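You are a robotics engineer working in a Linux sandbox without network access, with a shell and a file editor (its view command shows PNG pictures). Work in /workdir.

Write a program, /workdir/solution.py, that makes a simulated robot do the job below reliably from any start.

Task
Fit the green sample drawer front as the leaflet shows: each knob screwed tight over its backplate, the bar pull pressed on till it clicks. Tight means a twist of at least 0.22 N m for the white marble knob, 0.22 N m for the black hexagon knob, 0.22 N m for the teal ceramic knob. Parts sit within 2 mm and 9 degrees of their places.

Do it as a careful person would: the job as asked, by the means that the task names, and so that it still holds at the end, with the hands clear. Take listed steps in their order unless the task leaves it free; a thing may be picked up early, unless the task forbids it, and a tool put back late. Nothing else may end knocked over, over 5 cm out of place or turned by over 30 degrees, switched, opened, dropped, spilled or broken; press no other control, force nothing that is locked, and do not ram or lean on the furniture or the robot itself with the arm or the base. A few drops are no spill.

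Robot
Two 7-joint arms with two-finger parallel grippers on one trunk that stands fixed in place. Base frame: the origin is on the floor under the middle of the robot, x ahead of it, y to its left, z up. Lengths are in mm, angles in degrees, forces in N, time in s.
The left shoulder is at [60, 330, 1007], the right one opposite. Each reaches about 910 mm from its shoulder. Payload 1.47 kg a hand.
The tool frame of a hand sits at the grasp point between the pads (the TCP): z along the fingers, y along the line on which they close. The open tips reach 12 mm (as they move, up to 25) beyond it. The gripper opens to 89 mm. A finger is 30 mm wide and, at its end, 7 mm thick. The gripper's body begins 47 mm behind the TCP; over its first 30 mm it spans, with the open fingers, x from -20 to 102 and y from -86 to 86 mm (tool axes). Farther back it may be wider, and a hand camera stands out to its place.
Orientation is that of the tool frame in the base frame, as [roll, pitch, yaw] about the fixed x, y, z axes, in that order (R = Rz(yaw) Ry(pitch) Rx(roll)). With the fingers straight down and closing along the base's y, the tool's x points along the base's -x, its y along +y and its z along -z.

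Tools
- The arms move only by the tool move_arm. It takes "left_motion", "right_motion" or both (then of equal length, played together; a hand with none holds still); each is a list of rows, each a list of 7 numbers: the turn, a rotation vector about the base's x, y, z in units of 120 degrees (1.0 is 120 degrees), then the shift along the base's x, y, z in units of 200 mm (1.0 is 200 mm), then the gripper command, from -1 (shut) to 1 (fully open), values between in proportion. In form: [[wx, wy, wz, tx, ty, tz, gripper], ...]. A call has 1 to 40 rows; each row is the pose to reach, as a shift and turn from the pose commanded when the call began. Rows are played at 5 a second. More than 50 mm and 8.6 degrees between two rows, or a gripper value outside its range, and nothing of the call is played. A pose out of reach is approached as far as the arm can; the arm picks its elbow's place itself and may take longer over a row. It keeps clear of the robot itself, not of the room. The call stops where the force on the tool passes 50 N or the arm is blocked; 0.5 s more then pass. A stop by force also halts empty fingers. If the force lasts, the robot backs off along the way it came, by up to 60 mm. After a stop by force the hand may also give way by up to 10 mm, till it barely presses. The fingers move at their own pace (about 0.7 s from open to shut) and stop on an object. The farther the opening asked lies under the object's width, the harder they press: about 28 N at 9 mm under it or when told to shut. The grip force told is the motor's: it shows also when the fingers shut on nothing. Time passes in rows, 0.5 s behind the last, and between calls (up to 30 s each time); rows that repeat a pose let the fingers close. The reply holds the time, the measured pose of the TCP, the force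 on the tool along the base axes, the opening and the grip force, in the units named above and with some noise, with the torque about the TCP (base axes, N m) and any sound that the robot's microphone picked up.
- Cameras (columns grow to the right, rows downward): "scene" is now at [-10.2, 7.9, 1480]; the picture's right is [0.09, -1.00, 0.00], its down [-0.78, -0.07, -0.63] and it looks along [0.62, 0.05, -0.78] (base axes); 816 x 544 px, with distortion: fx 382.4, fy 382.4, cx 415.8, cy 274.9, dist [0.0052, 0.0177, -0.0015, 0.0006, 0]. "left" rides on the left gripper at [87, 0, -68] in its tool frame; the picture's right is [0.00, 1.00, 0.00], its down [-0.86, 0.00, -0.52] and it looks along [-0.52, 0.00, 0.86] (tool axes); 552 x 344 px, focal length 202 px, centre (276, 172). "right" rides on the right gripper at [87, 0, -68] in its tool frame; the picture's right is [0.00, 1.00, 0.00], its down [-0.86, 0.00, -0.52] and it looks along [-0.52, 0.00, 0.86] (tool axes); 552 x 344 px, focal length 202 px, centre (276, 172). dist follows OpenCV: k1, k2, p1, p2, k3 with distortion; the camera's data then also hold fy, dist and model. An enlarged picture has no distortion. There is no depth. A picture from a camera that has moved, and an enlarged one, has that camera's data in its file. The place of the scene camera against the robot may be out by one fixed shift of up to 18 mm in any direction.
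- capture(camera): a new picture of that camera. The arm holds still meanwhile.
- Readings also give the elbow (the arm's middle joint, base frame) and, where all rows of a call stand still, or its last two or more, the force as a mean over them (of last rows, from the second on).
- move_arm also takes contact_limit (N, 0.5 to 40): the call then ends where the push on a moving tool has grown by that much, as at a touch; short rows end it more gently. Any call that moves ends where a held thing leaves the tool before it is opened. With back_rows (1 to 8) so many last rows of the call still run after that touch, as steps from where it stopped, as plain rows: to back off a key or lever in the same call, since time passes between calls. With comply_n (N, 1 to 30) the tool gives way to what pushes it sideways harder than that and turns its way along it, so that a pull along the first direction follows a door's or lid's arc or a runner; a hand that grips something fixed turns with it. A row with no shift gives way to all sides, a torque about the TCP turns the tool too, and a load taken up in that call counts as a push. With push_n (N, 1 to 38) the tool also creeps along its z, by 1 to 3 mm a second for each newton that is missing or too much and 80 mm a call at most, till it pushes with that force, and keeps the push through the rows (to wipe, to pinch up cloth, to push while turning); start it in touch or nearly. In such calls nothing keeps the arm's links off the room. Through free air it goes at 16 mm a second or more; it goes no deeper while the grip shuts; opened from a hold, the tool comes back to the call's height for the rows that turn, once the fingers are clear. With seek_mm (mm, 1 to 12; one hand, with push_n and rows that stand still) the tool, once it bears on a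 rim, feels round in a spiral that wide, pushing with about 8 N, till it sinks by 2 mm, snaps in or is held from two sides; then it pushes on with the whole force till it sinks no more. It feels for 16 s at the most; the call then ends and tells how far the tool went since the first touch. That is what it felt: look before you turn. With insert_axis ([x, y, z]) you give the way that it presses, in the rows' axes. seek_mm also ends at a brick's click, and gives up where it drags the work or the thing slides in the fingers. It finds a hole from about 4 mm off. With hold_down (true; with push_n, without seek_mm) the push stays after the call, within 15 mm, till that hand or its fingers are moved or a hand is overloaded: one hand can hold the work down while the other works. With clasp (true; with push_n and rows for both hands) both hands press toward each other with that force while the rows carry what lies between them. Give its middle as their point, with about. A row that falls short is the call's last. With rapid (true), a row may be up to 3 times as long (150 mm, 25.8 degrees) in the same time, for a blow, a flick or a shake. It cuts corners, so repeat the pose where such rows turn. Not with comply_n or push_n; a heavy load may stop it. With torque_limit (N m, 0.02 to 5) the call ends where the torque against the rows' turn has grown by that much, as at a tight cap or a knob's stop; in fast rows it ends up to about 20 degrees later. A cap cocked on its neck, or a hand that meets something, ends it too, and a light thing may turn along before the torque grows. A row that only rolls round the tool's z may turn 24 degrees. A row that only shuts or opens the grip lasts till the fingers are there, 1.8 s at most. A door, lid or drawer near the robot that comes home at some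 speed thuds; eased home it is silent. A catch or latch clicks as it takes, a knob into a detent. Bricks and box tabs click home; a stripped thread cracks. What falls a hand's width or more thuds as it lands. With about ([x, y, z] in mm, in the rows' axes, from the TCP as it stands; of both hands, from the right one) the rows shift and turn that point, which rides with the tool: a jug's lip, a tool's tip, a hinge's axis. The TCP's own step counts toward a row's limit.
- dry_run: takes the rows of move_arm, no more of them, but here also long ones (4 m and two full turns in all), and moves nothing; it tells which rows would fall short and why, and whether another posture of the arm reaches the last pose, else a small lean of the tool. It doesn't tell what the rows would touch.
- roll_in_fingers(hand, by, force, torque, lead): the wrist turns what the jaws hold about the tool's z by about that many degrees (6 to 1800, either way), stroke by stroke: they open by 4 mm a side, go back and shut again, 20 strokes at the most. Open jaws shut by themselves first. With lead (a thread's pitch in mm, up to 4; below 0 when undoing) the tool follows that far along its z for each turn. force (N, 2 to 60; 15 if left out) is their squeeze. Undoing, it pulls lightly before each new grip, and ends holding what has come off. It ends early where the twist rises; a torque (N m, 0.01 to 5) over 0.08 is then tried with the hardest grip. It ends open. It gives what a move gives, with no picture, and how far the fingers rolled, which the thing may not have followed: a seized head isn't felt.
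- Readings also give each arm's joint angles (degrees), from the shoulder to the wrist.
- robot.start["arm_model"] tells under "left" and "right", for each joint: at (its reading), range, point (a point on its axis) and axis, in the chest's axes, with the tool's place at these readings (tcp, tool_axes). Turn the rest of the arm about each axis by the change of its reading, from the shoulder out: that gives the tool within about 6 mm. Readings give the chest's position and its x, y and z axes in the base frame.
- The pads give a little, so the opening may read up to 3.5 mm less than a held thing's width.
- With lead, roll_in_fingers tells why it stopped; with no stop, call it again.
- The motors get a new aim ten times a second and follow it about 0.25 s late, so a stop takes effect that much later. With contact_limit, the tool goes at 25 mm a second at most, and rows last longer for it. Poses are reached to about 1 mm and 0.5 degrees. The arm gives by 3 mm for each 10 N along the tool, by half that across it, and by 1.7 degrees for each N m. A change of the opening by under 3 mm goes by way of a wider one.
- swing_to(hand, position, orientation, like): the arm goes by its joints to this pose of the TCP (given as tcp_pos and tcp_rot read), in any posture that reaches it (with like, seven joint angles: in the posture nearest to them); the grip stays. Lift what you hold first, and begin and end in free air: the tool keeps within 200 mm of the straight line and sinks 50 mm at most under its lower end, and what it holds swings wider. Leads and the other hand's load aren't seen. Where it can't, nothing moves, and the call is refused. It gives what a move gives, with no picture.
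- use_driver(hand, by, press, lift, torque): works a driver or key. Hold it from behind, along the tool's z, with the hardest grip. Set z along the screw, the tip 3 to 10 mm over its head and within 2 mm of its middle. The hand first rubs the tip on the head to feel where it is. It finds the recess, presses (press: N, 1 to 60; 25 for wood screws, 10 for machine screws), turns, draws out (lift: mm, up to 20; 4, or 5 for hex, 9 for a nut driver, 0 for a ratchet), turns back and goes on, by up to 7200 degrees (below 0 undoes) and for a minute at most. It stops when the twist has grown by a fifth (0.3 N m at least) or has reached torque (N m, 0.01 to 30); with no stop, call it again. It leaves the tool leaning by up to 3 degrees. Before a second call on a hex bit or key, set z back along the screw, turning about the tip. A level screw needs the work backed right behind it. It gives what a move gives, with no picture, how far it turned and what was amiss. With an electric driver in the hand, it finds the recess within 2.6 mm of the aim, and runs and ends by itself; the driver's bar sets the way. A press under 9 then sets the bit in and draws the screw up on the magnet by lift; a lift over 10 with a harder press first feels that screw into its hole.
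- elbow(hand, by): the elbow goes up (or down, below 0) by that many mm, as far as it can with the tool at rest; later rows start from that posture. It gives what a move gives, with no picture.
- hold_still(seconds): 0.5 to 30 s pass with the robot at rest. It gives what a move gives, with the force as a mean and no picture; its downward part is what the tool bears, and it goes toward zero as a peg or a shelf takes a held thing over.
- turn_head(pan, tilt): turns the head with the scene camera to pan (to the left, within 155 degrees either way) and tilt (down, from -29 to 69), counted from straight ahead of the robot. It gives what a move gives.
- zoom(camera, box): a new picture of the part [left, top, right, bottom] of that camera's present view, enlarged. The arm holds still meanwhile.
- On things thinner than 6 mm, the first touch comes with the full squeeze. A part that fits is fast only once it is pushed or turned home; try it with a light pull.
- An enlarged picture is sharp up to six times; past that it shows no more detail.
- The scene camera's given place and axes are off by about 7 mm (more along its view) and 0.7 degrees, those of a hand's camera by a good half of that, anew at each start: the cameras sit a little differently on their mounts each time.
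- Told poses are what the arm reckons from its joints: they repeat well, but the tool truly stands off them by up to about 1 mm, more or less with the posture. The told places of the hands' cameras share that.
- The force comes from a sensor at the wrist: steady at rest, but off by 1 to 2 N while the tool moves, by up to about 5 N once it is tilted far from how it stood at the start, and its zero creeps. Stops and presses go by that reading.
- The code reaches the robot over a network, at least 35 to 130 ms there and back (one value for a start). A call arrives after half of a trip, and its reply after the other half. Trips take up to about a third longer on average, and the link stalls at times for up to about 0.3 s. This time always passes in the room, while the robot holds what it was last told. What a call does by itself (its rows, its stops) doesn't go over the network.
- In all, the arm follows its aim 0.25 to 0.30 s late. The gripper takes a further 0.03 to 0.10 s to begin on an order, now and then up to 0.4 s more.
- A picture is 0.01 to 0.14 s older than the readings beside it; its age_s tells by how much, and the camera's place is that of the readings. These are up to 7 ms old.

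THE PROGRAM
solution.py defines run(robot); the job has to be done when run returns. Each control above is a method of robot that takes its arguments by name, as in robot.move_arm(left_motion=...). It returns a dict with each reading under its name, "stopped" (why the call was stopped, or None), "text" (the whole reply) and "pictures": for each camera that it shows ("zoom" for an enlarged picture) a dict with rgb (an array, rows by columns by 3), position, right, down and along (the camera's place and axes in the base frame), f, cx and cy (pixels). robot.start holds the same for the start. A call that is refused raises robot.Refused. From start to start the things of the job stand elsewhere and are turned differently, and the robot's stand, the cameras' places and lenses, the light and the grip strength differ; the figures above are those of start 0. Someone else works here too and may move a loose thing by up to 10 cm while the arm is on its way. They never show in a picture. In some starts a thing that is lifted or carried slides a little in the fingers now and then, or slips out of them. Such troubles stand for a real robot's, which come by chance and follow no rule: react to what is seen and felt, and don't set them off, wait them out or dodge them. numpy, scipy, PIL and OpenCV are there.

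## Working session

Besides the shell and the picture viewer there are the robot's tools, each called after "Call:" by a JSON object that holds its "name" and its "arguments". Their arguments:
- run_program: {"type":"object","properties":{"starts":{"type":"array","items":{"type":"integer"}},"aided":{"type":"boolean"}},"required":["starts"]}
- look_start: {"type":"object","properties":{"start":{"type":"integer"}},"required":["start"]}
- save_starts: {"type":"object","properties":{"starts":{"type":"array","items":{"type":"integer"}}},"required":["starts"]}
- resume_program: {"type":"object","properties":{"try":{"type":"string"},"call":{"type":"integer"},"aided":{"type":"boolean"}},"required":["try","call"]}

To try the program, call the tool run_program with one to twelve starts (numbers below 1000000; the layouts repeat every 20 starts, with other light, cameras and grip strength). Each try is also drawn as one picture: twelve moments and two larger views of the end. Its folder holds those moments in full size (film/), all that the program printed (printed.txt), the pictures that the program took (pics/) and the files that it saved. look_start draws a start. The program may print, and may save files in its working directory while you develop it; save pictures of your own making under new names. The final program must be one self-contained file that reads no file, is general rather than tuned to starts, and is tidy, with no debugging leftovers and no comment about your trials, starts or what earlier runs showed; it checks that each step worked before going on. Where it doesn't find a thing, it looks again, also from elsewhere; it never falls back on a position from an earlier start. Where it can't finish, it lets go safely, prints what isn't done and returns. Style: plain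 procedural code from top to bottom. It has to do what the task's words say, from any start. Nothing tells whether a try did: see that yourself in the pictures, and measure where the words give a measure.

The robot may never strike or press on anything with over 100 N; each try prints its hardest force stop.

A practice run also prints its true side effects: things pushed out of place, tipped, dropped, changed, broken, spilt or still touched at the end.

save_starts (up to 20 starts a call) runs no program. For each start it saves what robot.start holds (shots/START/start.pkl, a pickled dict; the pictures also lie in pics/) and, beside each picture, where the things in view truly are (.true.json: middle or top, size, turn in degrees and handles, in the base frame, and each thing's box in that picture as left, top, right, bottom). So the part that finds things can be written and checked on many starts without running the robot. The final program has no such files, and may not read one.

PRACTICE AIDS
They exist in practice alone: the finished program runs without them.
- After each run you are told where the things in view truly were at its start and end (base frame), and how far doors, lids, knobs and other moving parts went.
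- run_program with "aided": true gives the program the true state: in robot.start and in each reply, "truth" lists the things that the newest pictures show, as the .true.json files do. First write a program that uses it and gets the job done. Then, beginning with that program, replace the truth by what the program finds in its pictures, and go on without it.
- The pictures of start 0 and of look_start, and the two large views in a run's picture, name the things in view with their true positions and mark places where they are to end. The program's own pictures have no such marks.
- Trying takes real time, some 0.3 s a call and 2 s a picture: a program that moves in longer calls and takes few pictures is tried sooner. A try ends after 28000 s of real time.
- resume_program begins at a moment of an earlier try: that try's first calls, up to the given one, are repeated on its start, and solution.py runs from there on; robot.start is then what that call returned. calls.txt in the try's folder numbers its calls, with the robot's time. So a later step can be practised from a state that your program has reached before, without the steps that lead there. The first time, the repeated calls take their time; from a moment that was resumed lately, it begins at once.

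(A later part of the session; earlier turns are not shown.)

```bash
cd /workdir && cat src/c_robot.py
```

```text
# ---------------------------------------------------------------- the robot

# A hand's pose is kept here with its z toward the wrist and its x toward the camera, so that an
# unturned pose has the fingers straight down.
FLIP = turn(x=180)
SIDES = {'left': 1, 'right': -1}
SHOULDER = np.array([60.0, 330.0, 1007.0])
WRIST, REACH = 245.0, 722.5             # the wrist behind the grasp point, and its reach from the shoulder
FULL_OPENING = 89.0
PARKED = np.array([340.0, 430.0, 1120.0])
MEETING_X = 490.0                       # where the hands pass a part
WORK_AREA = np.array([190.0, 400.0])    # half sizes round the drawer front; no part is dragged out of it
LOOK_HEIGHT, STAND_OFF = 55.0, 80.0
STRIPS = (0, 380, -380)                 # of the table, from the middle of the drawer front
MOST_TRIES = 30                         # for each part


class Unfinished(Exception):
    """The job cannot go on."""


def call(job, control, **arguments):
    reply = getattr(job['robot'], control)(**arguments)
    job['readings'].update(reply)
    return reply


def hand_pose(job, hand):
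    pose = shift(*job['readings'][hand + '_tcp_pos'])
    pose[:3, :3] = Rotation.from_euler('xyz', job['readings'][hand + '_tcp_rot'], degrees=True).as_matrix()
    return pose @ FLIP


def tip_length(opening):
    """How far the fingertips reach past the grasp point."""
    return np.interp(opening, (0, 15, 25, 35, 45, 55, 70, 89), (24.8, 25.2, 25, 24.4, 23.5, 22.1, 18.6, 12))


def open_width(width):
    return min(width + (14 if width > 38 else 18), FULL_OPENING)


def bearing(hand, pose):
    return np.degrees(np.arctan2(pose[1, 3] - SIDES[hand] * SHOULDER[1], pose[0, 3] - SHOULDER[0]))


def turn_vector(pose):
    return Rotation.from_matrix(pose[:3, :3]).as_rotvec(degrees=True)


def way(hand, start, end, step, turn_step=6.0):
    """Poses on the straight way between two; the hand turns through the side away from the shoulder."""
    ends = []
    for pose in (start, end):
        yaw = bearing(hand, pose) + wrap(yaw_of(pose) - bearing(hand, pose))
        ends.append(np.r_[pose[:3, 3], yaw, turn_vector(turn(z=-yaw) @ pose)])
    change = ends[1] - ends[0]
    count = int(max(np.linalg.norm(change[:3]) / step, np.linalg.norm(change[3:]) / turn_step)) + 1
    return [shift(*v[:3]) @ turn(z=v[3]) @ turn(*v[4:]) for v in np.linspace(*ends, count + 1)[1:]]


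def rows_for(job, hand, poses):
    start = hand_pose(job, hand)
    grip = job['opening'][hand] / FULL_OPENING * 2 - 1
    rows = [[*turn_vector(pose @ inverse(start)) / 120, *(pose - start)[:3, 3] / 200, grip] for pose in poses]
    return {hand + '_motion': np.array(rows).tolist()}


def move(job, hand, target, step=40.0, **options):
    """Moves a hand straight to a pose. Returns why it was stopped, or None."""
    poses = way(hand, hand_pose(job, hand), target, step)
    for chunk in np.array_split(poses, (len(poses) - 1) // 24 + 1):
        between = inverse(hand_pose(job, hand)) @ chunk[0]
        if np.linalg.norm(between[:3, 3]) > 48 or np.linalg.norm(turn_vector(between)) > 8.4:
            return 'the arm has fallen behind'
        stopped = call(job, 'move_arm', **rows_for(job, hand, chunk), **options)['stopped']
        if stopped:
            return stopped
    return None


def stand(job, hand, rows, **options):
    return call(job, 'move_arm', **rows_for(job, hand, [hand_pose(job, hand)] * rows), **options)


def set_fingers(job, hand, opening):
    job['opening'][hand] = opening
    if abs(job['readings'][hand + '_opening'] - opening) > 1.5:
        stand(job, hand, 3)


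def rise(job, hand, by):
    return move(job, hand, shift(z=by) @ hand_pose(job, hand), 15)


def strain(hand, pose):
    """How awkward a pose is for an arm; infinite where it is out of the question."""
    shoulder = SHOULDER * (1, SIDES[hand], 1)
    distance = np.linalg.norm(apply(pose, (0, 0, WRIST)) - shoulder)
    yaw = wrap(yaw_of(pose) - bearing(hand, pose))
    pitch, roll = np.degrees([np.arctan2(-pose[2, 0], pose[2, 2]), np.arcsin(np.clip(pose[2, 1], -1, 1))])
    if not (280 < distance < REACH and abs(yaw) < 160 and -71 < pitch < 37 and abs(roll) < 32):
        return np.inf
    return (pitch / 15) ** 2 + (roll / 8) ** 2 + (yaw / 70) ** 2 + (max(distance - 660, 0) / 30) ** 2


def can_follow(job, hand, stations):
    """Whether the arm can go through these poses from where it is."""
    stations = [hand_pose(job, hand)] + stations
    poses = [pose for leg in zip(stations, stations[1:]) for pose in way(hand, *leg, 300, 45)]
    return 'fall short' not in job['robot'].dry_run(**rows_for(job, hand, poses))['text']


def swing_home(job, hand):
    """Takes an arm by its joints to its parking place, in a posture that suits work on the table."""
    goal = dict(hand=hand, position=(PARKED * (1, SIDES[hand], 1)).tolist(), orientation=[180.0, 0.0, 0.0])
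    try:
        call(job, 'swing_to', like=[-20, -20, 0, 110, 0, 90, -20], **goal)
    except job['robot'].Refused:
        call(job, 'swing_to', **goal)
    job['postures'][hand] = np.array(job['readings'][hand + '_joint angles'])


def park(job, hand):
    """Takes a hand out of the way, and unwinds its arm if that has got into an odd posture."""
    place = shift(*PARKED * (1, SIDES[hand], 1))
    if np.linalg.norm((hand_pose(job, hand) - place)[:3, 3]) > 30:
        rise(job, hand, max(0, job['table'] + 150 - hand_pose(job, hand)[2, 3]))
        travel(job, hand, place)
        if abs(job['readings'][hand + '_joint angles'] - job['postures'][hand]).max() > 22:
            swing_home(job, hand)


def other_hand(hand):
    return 'left' if hand == 'right' else 'right'


def use_hand(job, hand):
    park(job, other_hand(hand))


# ---------------------------------------------------------------- keeping clear of things

MAP_CORNER, MAP_CELL, MAP_SHAPE = np.array([100.0, -900.0]), 1.0, (1800, 1100)


def leaflet_slice(job, height, margin):
    """The corners of the leaflet and its stand at one height."""
    near = height * np.tan(np.radians(LEAFLET_LEAN)) - margin
    side = LEAFLET_HALF_WIDTH + margin
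    return apply(job['leaflet'], block((near, LEAFLET_DEPTH), (-side, side), (height,)))


def relief(job, margin, *without):
    """A map of how high things stand on the table, each widened by the margin."""
    solids = [apply(job['front']['scene'], top) for top in FRONT_TOPS]
    solids += [apply(pose, corners) for name, pose in job['poses'].items() if name not in without
               for _, corners in PARTS[name]['solids']]
    if job['rack'] is not None:
        solids += [apply(job['rack'], top) for top in RACK_TOPS]
    if job['leaflet'] is not None:
        solids += [leaflet_slice(job, height, 8) for height in np.arange(5, LEAFLET_HEIGHT + 10, 8)]
    heights = np.full(MAP_SHAPE, job['table'], np.float32)
    for corners in sorted(solids, key=lambda corners: corners[:, 2].max()):
        cells = ((corners[:, :2] - MAP_CORNER) / MAP_CELL).round().astype(np.int32)
        cv2.fillConvexPoly(heights, cv2.convexHull(cells), corners[:, 2].max())
    size = 2 * int(margin / MAP_CELL) + 1
    return cv2.dilate(heights, cv2.getStructuringElement(cv2.MORPH_ELLIPSE, (size, size)))


def height_at(heights, points):
    cells = ((points[..., :2] - MAP_CORNER) / MAP_CELL).round().astype(int).clip(0, np.array(MAP_SHAPE[::-1]) - 1)
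    return heights[cells[..., 1], cells[..., 0]]


def clearance(heights, pose, points):
    points = apply(pose, points)
    return (points[:, 2] - height_at(heights, points)).min()


def filled(xs, ys, zs, step):
    return block(*[np.linspace(low, high, int((high - low) / step) + 2) for low, high in (xs, ys, zs)])


@functools.lru_cache(None)
def hand_shape(narrow, wide):
    """Points that fill a hand whose fingers move between two openings."""
    tip = -tip_length(narrow)
    half = np.vstack([filled((-15, 15), (narrow / 2, wide / 2 + 7), (tip, tip + 17), 6),
                      filled((-15, 15), (narrow / 2, wide / 2 + 16), (tip + 17, tip + 47), 10),
                      filled((-20, 20), (0, wide / 2 + 42), (tip + 47, 77), 16),
                      filled((20, 104), (0, 28), (47, 120), 20),
                      filled((-50, 50), (0, 50), (85, 300), 30)])
    return np.vstack([half, half * (1, -1, 1)])


@functools.lru_cache(None)
def part_shape(name):
    """The corners of a part, and points on the lines between some of them."""
    corners = [c[::max(1, len(c) // 25)] for _, c in PARTS[name]['solids']]
    between = [a + (a[::-1] - a) * share for a in corners for share in np.arange(0.1, 0.55, 0.1)]
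    return np.vstack([PARTS[name]['corners'], *between])


def travel(job, hand, target):
    """Takes a hand to a pose over all that is in the way. A load is carried low and slowly."""
    name, held = job['held'].get(hand, (None, None))
    opening = round(job['readings'][hand + '_opening'])
    shape = hand_shape(opening, opening)
    if name:
        shape = np.vstack([shape, apply(held, part_shape(name))])
    heights = np.maximum(relief(job, 10, name), job['table'] + TALLEST_PART)
    start = hand_pose(job, hand)
    safe = max(pose[2, 3] - clearance(heights, pose, shape) for pose in [start] + way(hand, start, target, 8))
    safe += 7 if name else 15
    for station in [shift(z=max(0, safe - pose[2, 3])) @ pose for pose in (start, target)] + [target]:
        if np.abs(station - hand_pose(job, hand)).max() > 1.0 or station is target:
            stopped = move(job, hand, station, 18 if name else 40)
            if stopped or (name and not holds(job, hand)):
                return False
    return np.linalg.norm((hand_pose(job, hand) - target)[:3, 3]) < 4


def holds(job, hand):
    return job['readings'][hand + '_opening'] > 8


# ---------------------------------------------------------------- looking

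def take_view(job, camera):
    """A wide picture of a camera. The first one also tells its colour cast and where it sits."""
    picture = call(job, 'capture', camera=camera)['pictures'][camera]
    if camera not in job['cameras']:
        view = make_view(picture, 1.0)
        carrier = hand_pose(job, camera) if camera in SIDES else np.eye(4)
        job['cameras'][camera] = dict(view, pose=inverse(carrier) @ view['pose'], mount=np.eye(4),
                                      white=table_colour(picture))
    return make_view(picture, job['cameras'][camera]['white'], job['cameras'][camera]['mount'])


def zoom_view(job, camera, point, half):
    """An enlarged picture that shows at least this much to all sides of a point."""
    lens = job['cameras'][camera]
    carrier = hand_pose(job, camera) if camera in SIDES else np.eye(4)
    wide = dict(lens, pose=carrier @ lens['pose'] @ lens['mount'])
    size = np.array(lens['image'].shape[1::-1], float)
    depth = max(apply(inverse(wide['pose']), point)[2], 30)
    reach = size * np.clip(half * lens['f'] / depth / size[1], 1 / 12, 0.49)
    centre = np.clip(project(wide, point), reach, size - reach)
    picture = call(job, 'zoom', camera=camera, box=[*map(float, centre - reach), *map(float, centre + reach)])
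    return make_view(picture['pictures']['zoom'], lens['white'], lens['mount'])


def find_front(job):
    """Finds the drawer front with the head, which then stays as it is. Returns a close view of it."""
    for pan, tilt in ((0, 48), (25, 52), (-25, 52), (0, 62), (0, 35)):
        call(job, 'turn_head', pan=pan, tilt=tilt)
        job['cameras'].pop('scene', None)
        front = guess_front(take_view(job, 'scene'))
        if front is not None:
            view = zoom_view(job, 'scene', front[:3, 3], 220)
            fit = fit_border([view], snap_front([view], front), (20, 20, 20, 5), [1e-3] * 6)
            if fit:
                job['front']['scene'], job['table'] = fit[0], fit[0][2, 3] - FRONT_HEIGHT
                job['leaflet'] = find_leaflet(table_views(job), fit[0])
                return view
    raise Unfinished('the drawer front was not found')


def feel_front(job, hand, front):
    """The height of the drawer front's face, by a light touch of the shut fingertips."""
    spot = front @ shift(-35, SIDES[hand] * STUD_Y, tip_length(0))
    set_fingers(job, hand, 0)
    travel(job, hand, shift(z=30) @ spot)
    touched = move(job, hand, shift(z=-25) @ spot, 2.5, contact_limit=3)
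    rise(job, hand, 4)
    touched = touched and move(job, hand, shift(z=-8) @ hand_pose(job, hand), 0.6, contact_limit=2)
    height = hand_pose(job, hand)[2, 3] - tip_length(0)
    rise(job, hand, 50)
    return height if touched else None


def calibrate_hand(job, hand):
    """Finds how a hand's camera is mounted and where that arm has the drawer front."""
    use_hand(job, hand)
    side, front = SIDES[hand], job['front']['scene']
    for height in (115, 145):
        views = []
        set_fingers(job, hand, FULL_OPENING)
        for x, y, z, yaw in ((-60, 30, 0, 0), (-60, 30, 0, -100), (-30, 150, -15, -90),
                             (-30, 150, -15, 0), (-90, 150, -30, 60), (-90, 30, -30, 60)):
            travel(job, hand, front @ shift(x, side * y, height + z) @ turn(z=side * yaw))
            views.append(take_view(job, hand))
        mount_play = (5, 5, 5, 0.7, 0.7, 0.7)
        fit = fit_border(views, snap_front(views, front), (20, 20, 40, 3), mount_play)
        face = fit and feel_front(job, hand, fit[0])
        fit = face and fit_border(views, shift(z=face - fit[0][2, 3]) @ fit[0], (20, 20, 1e-3, 3), mount_play)
        if fit:
            job['front'][hand], job['cameras'][hand]['mount'] = fit
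            return
    raise Unfinished(f'the {hand} hand could not make out the drawer front')


def calibrate_head(job, view, front):
    """Corrects the scene camera's place so that it has the drawer front where a hand found it."""
    correction = front @ inverse(job['front']['scene'])
    mount = inverse(view['pose']) @ correction @ view['pose']
    fit = fit_border([dict(view, pose=view['pose'] @ mount)], front, [1e-3] * 4, (10, 10, 10, 0.7, 0.7, 0.7))
    job['cameras']['scene']['mount'] = mount @ fit[1] if fit else mount
    job['front']['scene'], job['table'] = front, front[2, 3] - FRONT_HEIGHT
    if job['leaflet'] is not None:
        job['leaflet'] = correction @ job['leaflet']


def follow_front(job, hand):
    """Looks with a hand over the drawer front where exactly that is for this arm now: the front has
    some play in its jig, and the arm's readings change with its posture."""
    fit = fit_border([take_view(job, hand)], job['front'][hand], (0.4, 0.4, 0.4, 0.1), [1e-3] * 6, (6, 3, 2))
    if fit:
        job['front'][hand] = fit[0]


def table_views(job, x=40):
    """Three views of the head across the table: its middle, its left and its right."""
    return [zoom_view(job, 'scene', apply(job['front']['scene'], (x, y, 0)), 240) for y in STRIPS]


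def heights_near(job, heights, point, half):
    """The heights in a square round a point, as far as a part may come to lie on them."""
    found = height_at(heights, point + filled((-half, half), (-half, half), (0, 0), 3))
    return np.where(found < job['table'] + FRONT_HEIGHT + 7, found, job['table'])


def settle(heights, part, pose, eye):
    """Slides a part along the line of sight until it lies on what is under its middle."""
    sight = middle(part, pose) - eye
    for drop in np.arange(-FRONT_HEIGHT - 2, FRONT_HEIGHT + 2):
        moved = shift(*sight * drop / -sight[2]) @ pose
        if apply(moved, part['corners'])[:, 2].min() < height_at(heights, middle(part, moved)) + 0.5:
            return moved
    return pose


def without_leaflet(job, view, part):
    """A view in which the leaflet isn't taken for a part, except for the margin that this part may hide."""
    if job['leaflet'] is None:
        return view
    side = LEAFLET_HALF_WIDTH + 3
    sheet = block((0,), (-side, side), (1.35 * part['height'], 300))
    return cover(view, apply(job['leaflet'] @ turn(y=LEAFLET_LEAN), sheet))


def scan(job, view, name, tilts, centres, half):
    """The best match of a part in squares around these points, but not at places that have misled twice."""
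    part, heights, misleading = PARTS[name], relief(job, 4, *PARTS), job['misleading'][name]
    view = without_leaflet(job, view, part)
    for place, other in itertools.combinations(misleading, 2):
        if np.linalg.norm(place - other) < 25:
            view = cover(view, place + block(*[(-15, 15)] * 3))
    spots = [(*centre[:2], heights_near(job, heights, centre, half).mean(), half) for centre in centres]
    score, pose = search(view, part, attitudes(part, tilts), spots)
    return score, settle(heights, part, pose, view['pose'][:3, 3]) if score else None


def still_to_fit(job):
    return [name for name in PARTS if name not in job['fitted']]


def survey(job):
    """Looks over the table with the head and notes roughly where each loose part lies."""
    for hand in SIDES:
        park(job, hand)
    front, views = job['front']['scene'], functools.lru_cache(None)(functools.partial(table_views, job))
    for thing, pose in (('leaflet', find_leaflet(views(40), front)), ('rack', find_rack(views(40), front))):
        job[thing] = job[thing] if pose is None else pose
    far, near = ([apply(front, block(xs, (y - 95, y + 95), (0,))) for y in STRIPS] for xs in ((-100, 90, 280), (-280,)))
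    for name in still_to_fit(job):
        part, last = PARTS[name], job['poses'].pop(name, None)
        rounds = [(40, part['rests'][:1], far, 95), (40, part['rests'][1:], far, 95), (-230, part['rests'], near, 95)]
        if last is not None:
            tilts = part['rests'][:1] if part['kind'] == 'plate' else part['rests']
            rounds.insert(0, (40, tilts, [[middle(part, last)]] * 3, 40))
        best = (FAINT, None)
        for x, tilts, strips, half in rounds:
            for view, strip in zip(views(x), strips):
                best = best_of([best, scan(job, view, name, tilts, strip, half)])
            if best[0] > CLEAR:
                break
        if best[1] is not None:
            job['poses'][name] = best[1]


def sweep(job, name):
    """Looks for a part from above with the hands' cameras, all over the table."""
    front, heights, best = job['front']['scene'], relief(job, 20), (FAINT, None)
    for hand, y, x in itertools.product(SIDES, (90, 290, 490), (-200, -20, 160)):
        aim = front @ shift(x, SIDES[hand] * y)
        stations = [aim @ turn(z=yaw) @ turn(y=-lean) @ shift(0, 0, 130) for yaw in (0, -50, 50) for lean in (25, 40)]
        stations = [station for station in stations if strain(hand, station) < np.inf
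                    and clearance(heights, station, hand_shape(FULL_OPENING, FULL_OPENING)) > 20]
        if stations and best[0] < CLEAR:
            use_hand(job, hand)
            set_fingers(job, hand, FULL_OPENING)
            travel(job, hand, stations[0])
            centres = apply(aim, block((-110, 0, 110), (-110, 0, 110), (0,)))
            best = best_of([best, scan(job, take_view(job, hand), name, PARTS[name]['rests'], centres, 56)])
    for hand in SIDES:
        park(job, hand)
    if best[1] is not None:
        job['poses'][name] = best[1]


def locate(job, name):
    """Looks for a part with the head, then with the hands, then once more where it was given up."""
    for look in (survey, functools.partial(sweep, name=name), survey):
        look(job)
        if name in job['poses']:
            return
        if look is not survey:
            job['misleading'][name] = []
    raise Unfinished(f'the {name} is nowhere to be seen')


def setbacks_near(job, pose):
    """How often something has gone wrong with a hand close to this pose."""
    return sum(np.linalg.norm((pose - other)[:3, 3]) < 30 and np.linalg.norm(turn_vector(pose @ inverse(other))) < 35
               for other in job['setbacks'])


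def steadiness(heights, name, pose):
    """How well a part could lie in a pose: 1 if it is borne on all sides of its middle, sinks into
    nothing and, on level ground, has one of the tilts at which it rests."""
    part, points = PARTS[name], apply(pose, part_shape(name))
    ground = height_at(heights, points)
    gaps = points[:, 2] - ground
    sides = (points - middle(part, pose)) @ lathe([(1, 0)], 12).T > -3
    faults = [(max(gaps[side].min() for side in sides.T), (2.5, 8), 0.55),
              (-gaps.min(), (2, 5), 0.88),
              (heights.min() - points[:, 2].min(), (3, 8), 0.7),
              (abs(tilt_of(pose) - np.array(part['rests'])).min() * (np.ptp(ground) < 1), (2, 7), 0.8)]
    return np.prod([np.interp(fault, span, (1, least)) for fault, span, least in faults])


def measure(job, view, name):
    """The score and the pose of a part near its noted place, however it lies there."""
    part, expected, heights = PARTS[name], job['poses'][name], relief(job, 1, name)
    centre, view = middle(part, expected), without_leaflet(job, view, part)
    levels, counts = np.unique(heights_near(job, heights, centre, 45), return_counts=True)
    spots = [(*centre[:2], level, 30) for level in levels[counts > 0.03 * counts.sum()]]
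    matches = []
    for leans in ((0,), part['leans']):
        found = [match for match in [search(view, part, attitudes(part, part['rests'], leans), spots)] if match[0]]
        for start in [expected] + [pose for _, pose in found]:
            score, pose = refine(view, part, start, (5, 5, 6, 15, 15, 15))
            found.append((0.97 * score * trust(part, pose), pose))
        matches += [(score * steadiness(heights, name, pose), pose) for score, pose in found]
        if best_of(matches)[0] > (0.85 if part['kind'] == 'plate' else 0.65):
            break
    return best_of(matches)


def look_at(job, hands, name):
    """Measures a part from close by with the camera of one of these hands. Returns that hand, or
    None if the part isn't where it was thought to be."""
    part, heights, stations = PARTS[name], relief(job, 10), []
    centre = middle(part, job['poses'][name])
    for hand, yaw, lean, back, up in itertools.product(
            hands, range(-120, 121, 30), (0, 15, 30, 45), (0, 35), (75, 115)):
        station = shift(*centre) @ turn(z=yaw) @ turn(y=-lean) @ shift(-back, 0, up + 0.3 * part['radius'])
        if clearance(heights, station, hand_shape(FULL_OPENING, FULL_OPENING)) > 15:
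            end_on = abs(station[:3, 0] @ job['poses'][name][:3, 1]) * (part['kind'] == 'bar')
            cost = strain(hand, station) + back / 30 + up / 20 + 2 * end_on ** 2 + 4 * setbacks_near(job, station)
            stations.append((cost, (hand, station)))
    cost, choice = cheapest(stations)
    if cost < np.inf:
        hand, station = choice
        use_hand(job, hand)
        set_fingers(job, hand, FULL_OPENING)
        travel(job, hand, station)
        score, pose = measure(job, zoom_view(job, hand, centre, part['radius'] + 30), name)
        if score > CLEAR:
            job['poses'][name] = pose
            return hand
        job['setbacks'].append(station)
    job['misleading'][name].append(centre)
    return None


def look_in_hand(job, hand):
    """Measures how the part has shifted and turned between the fingers, if it can be made out."""
    name, held = job['held'][hand]
    part, tool = PARTS[name], hand_pose(job, hand)
    view = zoom_view(job, hand, middle(part, tool @ held), part['radius'] + 8)
    best = (0.9 * CLEAR, tool @ held)
    for x, z in ((0, 0), (0, -4), (-5, 0), (5, 0), (0, -8)):
        best = best_of([best, refine(view, part, tool @ shift(x, 0, z) @ held, (3, 0.4, 2, 1.5, 4, 1.5), tool[:3, :3])])
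        if best[0] > 0.75:
            break
    seen = inverse(tool) @ best[1]
    job['held'][hand] = name, shift(y=(middle(part, held) - middle(part, seen))[1]) @ seen
```

```bash
cd /workdir && cat src/d_job.py | head -c 29000
```

```text
# ---------------------------------------------------------------- planning a hold

def seat_of(job, hand, name):
    return job['front'][hand] @ PARTS[name]['seat']


def make_hold(grip, hand, lean=0, share=1, slide=0):
    """A grip taken by one hand, with that hand's pose in the part's frame. The hand may lean, reach
    only a share of the depth and stand off the middle."""
    tool = grip['frame'] @ turn(y=lean) @ shift(slide, 0, tip_length(grip['width']) - share * grip['depth'])
    cost = (wrap(lean, 180) / 35) ** 2 + 5 * (1 - share) + abs(slide) / 4 + 3 * (grip['width'] > 60)
    return dict(grip, hand=hand, lean=lean, tool=tool, cost=cost + 3 * ('fit' not in grip['uses']),
                shape=hand_shape(grip['width'], open_width(grip['width'])))


def possible_holds(name, pose):
    """All holds on a part as it lies that an arm could take, the easiest first."""
    found = []
    for grip, lean in itertools.product(PARTS[name]['grips'], range(-180, 180, 5)):
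        if (pose @ grip['frame'] @ turn(y=lean))[2, 2] > 0.7:
            for hand, share, slide in itertools.product(SIDES, (1, 0.55, 0.2), (0, -6, 6, -12, 12)):
                hold = make_hold(grip, hand, lean, share, slide)
                found.append(dict(hold, cost=hold['cost'] + strain(hand, shift(z=30) @ pose @ hold['tool'])))
    return sorted((hold for hold in found if hold['cost'] < np.inf), key=lambda hold: hold['cost'])


def hold_is_clear(name, pose, hold, heights):
    """Whether the open fingers come down round a part without meeting it or anything else."""
    if clearance(heights, pose @ hold['tool'], hold['shape']) < -0.3:
        return False
    fingers = apply(hold['tool'], hand_shape(*[open_width(hold['width'])] * 2))
    return all((fingers @ faces[:, :3].T + faces[:, 3]).max(1).min() > 1 for faces in PARTS[name]['faces'])


def seat_places(job, name, hold, heights):
    """The hand's poses that put a part, held in this way, into its seat, with their costs."""
    part, hand, places = PARTS[name], hold['hand'], []
    seat = seat_of(job, hand, name) @ turn(z=THREAD_EXTRA_TURN * (part['kind'] == 'knob'))
    for yaw in range(0, 360, part['period'] or 30):
        place = seat @ turn(z=yaw) @ hold['tool']
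        if clearance(heights, place, hold['shape']) > -2:
            cost = max(strain(hand, shift(*offset, 15) @ place) for offset in ((0, 0), (seat - place)[:2, 3]))
            places.append((cost + abs(wrap(yaw_of(place) - yaw_of(job['poses'][name] @ hold['tool']))) / 90, place))
    return places


def free_spots(job, name, heights):
    """Level spots where a part can be put down for a new hold, with their costs."""
    part, front = PARTS[name], job['front']['scene']
    fitters = [hand for hand in SIDES if strain(hand, seat_of(job, hand, name) @ shift(z=55)) < np.inf]
    spots = []
    for x, y in itertools.product((-25, -45, -145), range(-140, 141, 20)):
        spot = front @ shift(x, y, 0 if abs(x) < FRONT[0] else -FRONT_HEIGHT)
        footprint = apply(spot, filled((-30, 30), (-part['radius'] - 12, part['radius'] + 12), (0, 0), 5))
        cost = min([strain(hand, spot @ shift(z=90)) for hand in fitters], default=np.inf)
        if cost < np.inf and abs(height_at(heights, footprint) - spot[2, 3]).max() < 1:
            distance = np.linalg.norm((spot - front @ part['seat'])[:2, 3])
            spots.append((cost + distance / 200 + 2 * (abs(x) > FRONT[0]), spot))
    return sorted(spots, key=lambda spot: spot[0])


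def spare_places(job, name, hold, heights, spots):
    """The hand's poses that put a part upright on one of the free spots, with their costs."""
    places = []
    for (cost, spot), yaw in itertools.product(spots, (0, -40, 40, -90, 90)):
        pose = shift(*spot[:3, 3]) @ turn(z=yaw - yaw_of(hold['frame']))
        place = pose @ hold['tool']
        cost += strain(hold['hand'], shift(z=30) @ place)
        if cost < np.inf and clearance(heights, place, hold['shape']) > -1 and steadiness(heights, name, pose) == 1:
            places.append((cost + 10 * setbacks_near(job, place), place))
    return places


def second_holds(name, hold):
    """The holds that the other hand can take on a part beside this one."""
    first = cKDTree(apply(hold['tool'], hold['shape']))
    seconds = [make_hold(grip, other_hand(hold['hand']), share=share)
               for grip in PARTS[name]['grips'] for share in (1, 0.55) if 'fit' in grip['uses']]
    return [second for second in seconds if
            (first.query(apply(second['tool'], second['shape']))[0] > 7 + second['shape'][:, 2].clip(0) / 6).all()]


def strain_at_meeting(hand, pose):
    """How awkward a pose is where the hands meet: the wrist belongs on its own side or on top, the
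    camera on top or away from the robot."""
    wrist, camera = pose[:3, 2] @ (0, 0.75 * SIDES[hand], 0.6), pose[:3, 0] @ (0.7, 0, 0.7)
    return 12 * (1 - wrist) - camera if wrist > 0.45 and camera > 0.4 else np.inf


def meeting_places(job, name, hold, heights):
    """The hand's poses in the air in which the other hand can take a part over, with their costs."""
    seconds, hand, places = second_holds(name, hold), hold['hand'], []
    for height, lean, spin in itertools.product((105, 130, 160), (85, 65), (0, 45, 90)):
        place = shift(MEETING_X, 0, job['table'] + height) @ turn(z=-90 * SIDES[hand])
        place = place @ turn(y=-lean) @ turn(z=spin * SIDES[hand])
        cost = strain_at_meeting(hand, place) + height / 30 + 3 * setbacks_near(job, place)
        if clearance(heights, place, hold['shape']) > 20:
            places.append((cost + best_second(seconds, place @ inverse(hold['tool']), heights, 20)[0], place))
    return places


def best_second(seconds, pose, heights, margin):
    """The cost of the easiest of these holds on a part in the air, and that hold."""
    costs = [hold['cost'] + strain_at_meeting(hold['hand'], pose @ hold['tool']) for hold in seconds]
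    return cheapest((cost, hold) for cost, hold in zip(costs, seconds)
                    if cost < np.inf and clearance(heights, pose @ hold['tool'], hold['shape']) > margin)


def suits(hold, goal):
    """Whether a hold is of any use for taking a part to this goal."""
    if goal == 'seat':
        return 'fit' in hold['uses'] and hold['lean'] == 0
    if goal == 'spot':
        return -71 < hold['lean'] < 37 and apply(hold['tool'], hold['shape'])[:, 2].min() > -1
    return 'pass' in hold['uses'] and abs(hold['lean']) > 37


def make_plan(job, name):
    """Chooses a hold and the goal to which it takes the part: its seat if that can be done, else a
    free spot, else, for a toppled part, the other hand. None if nothing can be done."""
    pose, roomy, tight = job['poses'][name], relief(job, 7, name), relief(job, 2, name)
    holds_by_cost, spots = possible_holds(name, pose), free_spots(job, name, tight)
    goals = dict(seat=seat_places, spot=functools.partial(spare_places, spots=spots), hand=meeting_places)
    for goal, heights in itertools.product(goals, (roomy, tight)):
        usable = (hold for hold in holds_by_cost if suits(hold, goal) and hold_is_clear(name, pose, hold, heights)
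                  and not setbacks_near(job, pose @ hold['tool']))
        plans = (dict(hold, goal=goal, place=place, cost=hold['cost'] + cost)
                 for hold in itertools.islice(usable, 300)
                 for cost, place in sorted(goals[goal](job, name, hold, tight), key=lambda place: place[0])[:2]
                 if cost < np.inf)
        for plan in sorted(itertools.islice(plans, 8), key=lambda plan: plan['cost']):
            stations = [shift(z=z) @ pose @ plan['tool'] for z in (35, 0, 35)]
            stations += [shift(z=z) @ plan['place'] for z in (20, 0) if goal != 'hand']
            use_hand(job, plan['hand'])
            if can_follow(job, plan['hand'], stations):
                return plan
    return None


# ---------------------------------------------------------------- taking and putting down

def drag_clear(job, name):
    """Drags a part that offers no hold toward open ground, with the shut fingertips on top of it."""
    part, pose = PARTS[name], job['poses'][name]
    heights, crowding = relief(job, 2, name), relief(job, 25, name)
    points, centre = apply(pose, part_shape(name)), middle(part, pose)
    top = shift(*centre[:2], points[np.hypot(*(points - centre)[:, :2].T) < 15, 2].max())
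    drags = []
    for direction in range(0, 360, 15):
        steps = [turn(z=direction) @ shift(length) @ turn(z=-direction) for length in (0, 15, 30, 45, 60)]
        climb = -min(0, *(clearance(heights, step @ pose, part_shape(name)) for step in steps[1:]))
        ground = np.minimum(height_at(crowding, apply(steps[-1], points)) - points[:, 2].min(), 30).clip(0).mean()
        before, after = (abs(apply(inverse(job['front']['scene']) @ step, centre)[:2]) for step in steps[::4])
        if (after > np.maximum(before, WORK_AREA)).any():
            continue
        for hand, yaw, lean in itertools.product(SIDES, range(-90, 91, 30), (0, -20, -40)):
            start = top @ turn(z=yaw) @ turn(y=lean) @ shift(z=tip_length(0))
            cost = climb + ground / 3 + (strain(hand, start) + strain(hand, steps[-1] @ start)) / 4
            if cost < np.inf and all(clearance(heights, step @ start, hand_shape(0, 0)) > -1 for step in steps):
                drags.append((cost + 5 * setbacks_near(job, steps[-1] @ start), (hand, start, steps[-1])))
    if not drags:
        raise Unfinished(f'the {name} lies where no hand can get at it')
    hand, start, step = cheapest(drags)[1]
    use_hand(job, hand)
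    set_fingers(job, hand, 0)
    travel(job, hand, shift(z=apply(pose, part['corners'])[:, 2].max() - top[2, 3] + 8) @ start)
    if move(job, hand, shift(z=-12) @ start, 2, contact_limit=3):
        move(job, hand, step @ hand_pose(job, hand), 3, push_n=5)
    rise(job, hand, LOOK_HEIGHT)
    job['setbacks'].append(step @ start)


def close_on(job, name, hold, pose):
    """Moves the open fingers round a part and shuts them. False if they meet something on the way
    or close on nothing."""
    hand, target = hold['hand'], pose @ hold['tool']
    move(job, hand, target, 4, contact_limit=5)
    if np.linalg.norm((hand_pose(job, hand) - target)[:3, 3]) > 2.5:
        return False
    set_fingers(job, hand, 0)
    if abs(job['readings'][hand + '_opening'] - hold['width'] + 1) > 4:
        set_fingers(job, hand, open_width(hold['width']))
        return False
    held = inverse(hand_pose(job, hand)) @ pose
    job['held'][hand] = name, shift(y=inverse(hold['tool'])[1, 3] - held[1, 3]) @ held
    return True


def take(job, name, plan):
    """Comes down on a part that lies on the table and takes hold of it. False if that fails."""
    hand, pose = plan['hand'], job['poses'][name]
    target, seen_from = pose @ plan['tool'], hand_pose(job, hand)
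    above = apply(pose, PARTS[name]['corners'])[:, 2].max() + 6 - apply(target, plan['shape'])[:, 2].min()
    set_fingers(job, hand, open_width(plan['width']))
    if travel(job, hand, shift(z=above) @ target) and close_on(job, name, plan, pose):
        job['misleading'][name] = []
        return True
    rise(job, hand, LOOK_HEIGHT)
    job['setbacks'] += [target, seen_from]
    return False


def let_go(job, hand):
    """Opens the fingers, notes where the part then is and lifts the hand clear of it."""
    name, held = job['held'].pop(hand)
    job['poses'][name] = hand_pose(job, hand) @ held
    set_fingers(job, hand, open_width(max(job['readings'][hand + '_opening'], 14)))
    rise(job, hand, LOOK_HEIGHT)


def set_down(job, hand):
    """Lowers a part where the hand happens to be until it touches, and lets go of it."""
    if holds(job, hand):
        pose = hand_pose(job, hand)
        move(job, hand, shift(z=job['table'] - pose[2, 3]) @ pose, 3, contact_limit=3)
    let_go(job, hand)


def put_down(job, name, hold, place):
    """Carries a part until the hand has this pose, and sets it down gently. False if it is lost on
    the way or the hand doesn't get there."""
    hand, pose = hold['hand'], place @ inverse(hold['tool'])
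    if not (holds(job, hand) and travel(job, hand, shift(z=12) @ place)):
        job['setbacks'] += [place] * holds(job, hand)
        set_down(job, hand)
        return False
    look_in_hand(job, hand)
    held = job['held'][hand][1]
    if abs(hold['lean']) < 55:
        place = pose @ inverse(held)
    sunk = apply(pose, part_shape(name))[:, 2].min() - apply(place @ held, part_shape(name))[:, 2].min()
    move(job, hand, shift(z=sunk + 5) @ place, 10)
    move(job, hand, shift(z=sunk - 2.5) @ place, 1.2, contact_limit=3)
    kept = holds(job, hand)
    let_go(job, hand)
    return kept


def put_aside(job, name, hold):
    """Puts a part that is in the hand down on a free spot. False if it doesn't get there."""
    heights = relief(job, 2, name)
    _, place = cheapest(spare_places(job, name, hold, heights, free_spots(job, name, heights)))
    if place is None:
        set_down(job, hold['hand'])
        return False
    return put_down(job, name, hold, place)


def righted(hand, pose):
    """The pose with the fingers down, on its own side, from which a hand tips into one at the meeting."""
    tip = turn(x=np.degrees(np.arctan2(pose[1, 2], pose[2, 2])))
    return shift(pose[0, 3], 280 * SIDES[hand], pose[2, 3]) @ tip @ shift(*-pose[:3, 3]) @ pose


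def tip_into(job, hand, pose):
    return travel(job, hand, righted(hand, pose)) and travel(job, hand, pose)


def tip_back(job, hand):
    if tilt_of(hand_pose(job, hand)) > 45:
        travel(job, hand, righted(hand, hand_pose(job, hand)))


def take_over(job, name, hold):
    """Has the other hand take hold of a part that is held out to it. Returns its hold, or None."""
    giver, taker = hold['hand'], other_hand(hold['hand'])
    look_in_hand(job, giver)
    pose = hand_pose(job, giver) @ job['held'][giver][1]
    _, second = best_second(second_holds(name, hold), pose, relief(job, 2, name), 5)
    if second:
        set_fingers(job, taker, open_width(second['width']))
        if tip_into(job, taker, pose @ second['tool'] @ shift(z=STAND_OFF)) and close_on(job, name, second, pose):
            return second
    return None


def hand_over(job, name, plan):
    """Passes a toppled part to the other hand, which puts it down upright. If that hand gets no
    hold, the part goes back to where it lay. Returns whether it is known where the part is."""
    second = tip_into(job, plan['hand'], plan['place']) and take_over(job, name, plan)
    keeper = (second or plan)['hand']
    empty = other_hand(keeper)
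    if job['held'].pop(empty, None):
        set_fingers(job, empty, open_width(plan['width']))
    move(job, empty, hand_pose(job, empty) @ shift(z=STAND_OFF), 10)
    tip_back(job, empty)
    park(job, empty)
    tip_back(job, keeper)
    if second:
        return put_aside(job, name, second)
    job['setbacks'] += [plan['place']] * holds(job, keeper)
    return put_down(job, name, plan, job['poses'][name] @ plan['tool'])


# ---------------------------------------------------------------- fitting

def foot_height(job, hand):
    """How high the foot of the held part is over the drawer front."""
    return (inverse(job['front'][hand]) @ hand_pose(job, hand) @ job['held'][hand][1])[2, 3]


def line_up(job, hand, pose):
    """Brings the held part to a pose, as closely as the arm can."""
    target = pose @ inverse(job['held'][hand][1])
    for _ in range(2):
        move(job, hand, target, 10)
        if np.linalg.norm((hand_pose(job, hand) - target)[:2, 3]) < 0.6:
            break


def insert(job, name, plan):
    """Carries a part over its stud or pins and lowers it onto them. False if it doesn't go on."""
    hand, kind = plan['hand'], PARTS[name]['kind']
    on_face = plan['place'] @ inverse(plan['tool']) @ shift(z=-PARTS[name]['seat'][2, 3])
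    on_front = inverse(job['front'][hand]) @ on_face
    top = PIN_HEIGHT if kind == 'bar' else STUD_HEIGHT
    bottom = {'plate': 0, 'knob': PARTS[name]['seat'][2, 3] + THREAD_LENGTH, 'bar': 1}[kind]
    if not travel(job, hand, on_face @ shift(z=STUD_HEIGHT + 7) @ inverse(job['held'][hand][1])):
        return False
    for attempt in range(3):
        follow_front(job, hand)
        if kind == 'knob' and plate_has_moved(job, hand, name):
            return False
        look_in_hand(job, hand)
        line_up(job, hand, job['front'][hand] @ on_front @ shift(z=top + 3))
        move(job, hand, shift(z=bottom - 3 - foot_height(job, hand)) @ hand_pose(job, hand), 1.5, contact_limit=6)
        if holds(job, hand):
            stand(job, hand, 5, push_n=5)
        if attempt and holds(job, hand) and foot_height(job, hand) > bottom + 2:
            stand(job, hand, 5, push_n=8, seek_mm=4)
        if not holds(job, hand):
            return False
        if foot_height(job, hand) < bottom + 2:
            return True
        rise(job, hand, top + 10 - foot_height(job, hand))
    return False


def in_seat(job, hand, name, slack=1.0):
    """Whether a part sits in its place, as the hand's camera sees it; None if it can't be made out.
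    slack widens the limits."""
    part, seat = PARTS[name], seat_of(job, hand, name)
    view = zoom_view(job, hand, middle(part, seat), part['radius'] + 15)
    starts = [seat @ turn(z=yaw) for yaw in range(0, part['period'] or 1, 15)] + [job['poses'][name]]
    play = (2, 2, 3, 1, 1, 15) if part['kind'] == 'knob' else (3, 3, 4, 8, 8, 8)
    score, pose = best_of(refine(view, part, start, play) for start in starts)
    if score < CLEAR:
        return None
    job['poses'][name] = pose
    gap, tilt, yaw = (offset / slack for offset in offsets(part, pose, seat))
    down = abs(gap[2]) < (2.2 if part['kind'] == 'plate' else 3.5) and tilt < 5
    return bool(down and np.hypot(*gap[:2]) < 3.5 and (abs(yaw) < 7 or part['kind'] == 'knob'))


def confirm_seat(job, hand, name):
    """Looks whether a part that was let go sits in its place; if not, also from two other sides."""
    set_fingers(job, hand, FULL_OPENING)
    over = hand_pose(job, hand)
    for yaw in (0, 35, -35):
        if yaw:
            travel(job, hand, over @ turn(z=yaw) @ shift(-15, 0, 10))
        follow_front(job, hand)
        if in_seat(job, hand, name):
            return True
    return False


def plate_has_moved(job, hand, knob):
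    """Looks at the backplate under a knob that is about to go on, and notes if it needs fitting anew."""
    plate = next(name for name, part in PARTS.items()
                 if part['kind'] == 'plate' and part['seat'][1, 3] == PARTS[knob]['seat'][1, 3])
    if in_seat(job, hand, plate, slack=1.6) is False:
        job['fitted'].remove(plate)
    return plate not in job['fitted']


def screw_tight(job, name, plan):
    """Turns a knob that sits on its stud until the twist reaches the tightening torque. The thread
    is started before the fingers first open."""
    hand = plan['hand']
    job['poses'][name] = hand_pose(job, hand) @ job['held'].pop(hand)[1]
    axis = shift(*job['poses'][name][:3, 3])
    stroke = [axis @ turn(z=-angle) @ inverse(axis) @ hand_pose(job, hand) for angle in range(6, 61, 6)]
    call(job, 'move_arm', **rows_for(job, hand, stroke), torque_limit=0.15)
    set_fingers(job, hand, plan['width'] + 12)
    follow_front(job, hand)
    seat = seat_of(job, hand, name)
    pad_height = make_hold(plan, hand)['tool'][2, 3]
    for turned in range(0, int(360 * (THREAD_LENGTH / THREAD_LEAD + 4)), 840):
        left_to_go = max(THREAD_LENGTH - THREAD_LEAD * turned / 360, 0)
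        yaw = yaw_of(hand_pose(job, hand))
        move(job, hand, shift(*apply(seat, (0, 0, left_to_go + pad_height))) @ turn(z=yaw), 5, contact_limit=8)
        stopped = call(job, 'roll_in_fingers', hand=hand, by=840, lead=THREAD_LEAD, torque=TIGHTENING_TORQUE)['stopped']
        if stopped:
            break
    set_fingers(job, hand, open_width(plan['width']))
    rise(job, hand, LOOK_HEIGHT)
    return 'rose to the torque' in str(stopped)


def press_home(job, name, plan):
    """Presses the bar pull on until it clicks, and tries it with a light pull. If it isn't fast
    then, it is pressed harder with the fingertips, and has to be tried again."""
    hand, start = plan['hand'], hand_pose(job, plan['hand'])
    stand(job, hand, 8, push_n=15)
    fast = move(job, hand, shift(z=15) @ hand_pose(job, hand), 0.7, contact_limit=5) and holds(job, hand)
    if not fast:
        move(job, hand, shift(z=-2) @ start, 1.5, contact_limit=6)
    let_go(job, hand)
    if not fast:
        top = plan['place'] @ inverse(plan['tool']) @ shift(z=PARTS[name]['height'] + tip_length(0))
        top[:3, :3] = plan['place'][:3, :3]
        set_fingers(job, hand, 0)
        move(job, hand, shift(z=PIN_HEIGHT + 5) @ top, 15, contact_limit=5)
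        move(job, hand, shift(z=-3) @ top, 1.5, contact_limit=5)
        if hand_pose(job, hand)[2, 3] < top[2, 3] + PIN_HEIGHT - 3:
            stand(job, hand, 8, push_n=28)
        rise(job, hand, LOOK_HEIGHT)
    return bool(fast)


def fasten(job, name, plan):
    """Makes a part that is on its stud or pins fast, lets go of it and checks its seat."""
    kind = PARTS[name]['kind']
    if kind == 'plate':
        let_go(job, plan['hand'])
    fast = kind == 'plate' or (screw_tight if kind == 'knob' else press_home)(job, name, plan)
    return confirm_seat(job, plan['hand'], name) and fast


def advance(job, name):
    """Takes a part one step on: into its place, or onto a free spot where it needs another hold or
    the other hand. Returns whether it is still known where the part is."""
    part, hands = PARTS[name], list(SIDES)
    for _ in range(2):
        hand = look_at(job, hands, name)
        plan = hand and make_plan(job, name)
        if plan is None or plan['hand'] == hand:
            break
        hands = [plan['hand']]
    if hand and plan is None:
        drag_clear(job, name)
    if plan is None or not take(job, name, plan):
        return False
    if plan['goal'] == 'hand':
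        return hand_over(job, name, plan)
    if plan['goal'] == 'spot':
        return put_down(job, name, plan, plan['place'])
    is_on = part['kind'] != 'plate' and alike(part, job['poses'][name], seat_of(job, hand, name), 8, 181)
    if not (is_on or insert(job, name, plan)):
        return put_aside(job, name, plan)
    if fasten(job, name, plan):
        job['fitted'].append(name)
        job['setbacks'].clear()
        print('Fitted:', name)
    return True


def free_hands(job):
    for hand in list(job['held']):
        set_down(job, hand)
    for hand in SIDES:
        park(job, hand)


def fit_parts(job):
    """Fits the parts in the leaflet's order. One that is lost or was moved is looked for again."""
    tries, known = dict.fromkeys(PARTS, 0), True
    while still_to_fit(job):
        name = still_to_fit(job)[0]
        tries[name] += 1
        if tries[name] > MOST_TRIES:
            raise Unfinished(f'the {name} would not go into its place')
        if not known or name not in job['poses']:
            locate(job, name)
        try:
            known = advance(job, name)
        except job['robot'].Refused:
            job['setbacks'] += [hand_pose(job, hand) for hand in SIDES]
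            known = False
            free_hands(job)


def run(robot):
    job = dict(robot=robot, readings=dict(robot.start), opening=dict.fromkeys(SIDES, FULL_OPENING),
               cameras={}, front={}, table=None, leaflet=None, rack=None, poses={}, held={}, fitted=[],
               postures={}, setbacks=[], misleading={name: [] for name in PARTS})
    try:
        for hand in SIDES:
            swing_home(job, hand)
        view = find_front(job)
        for hand in SIDES:
            calibrate_hand(job, hand)
        calibrate_head(job, view, job['front']['right'])
        survey(job)
        fit_parts(job)
    except (Unfinished, robot.Refused) as trouble:
        print('Stopped:', trouble)
        print('Not done:', ', '.join(still_to_fit(job)))
    if job['table'] is not None:
        free_hands(job)
```

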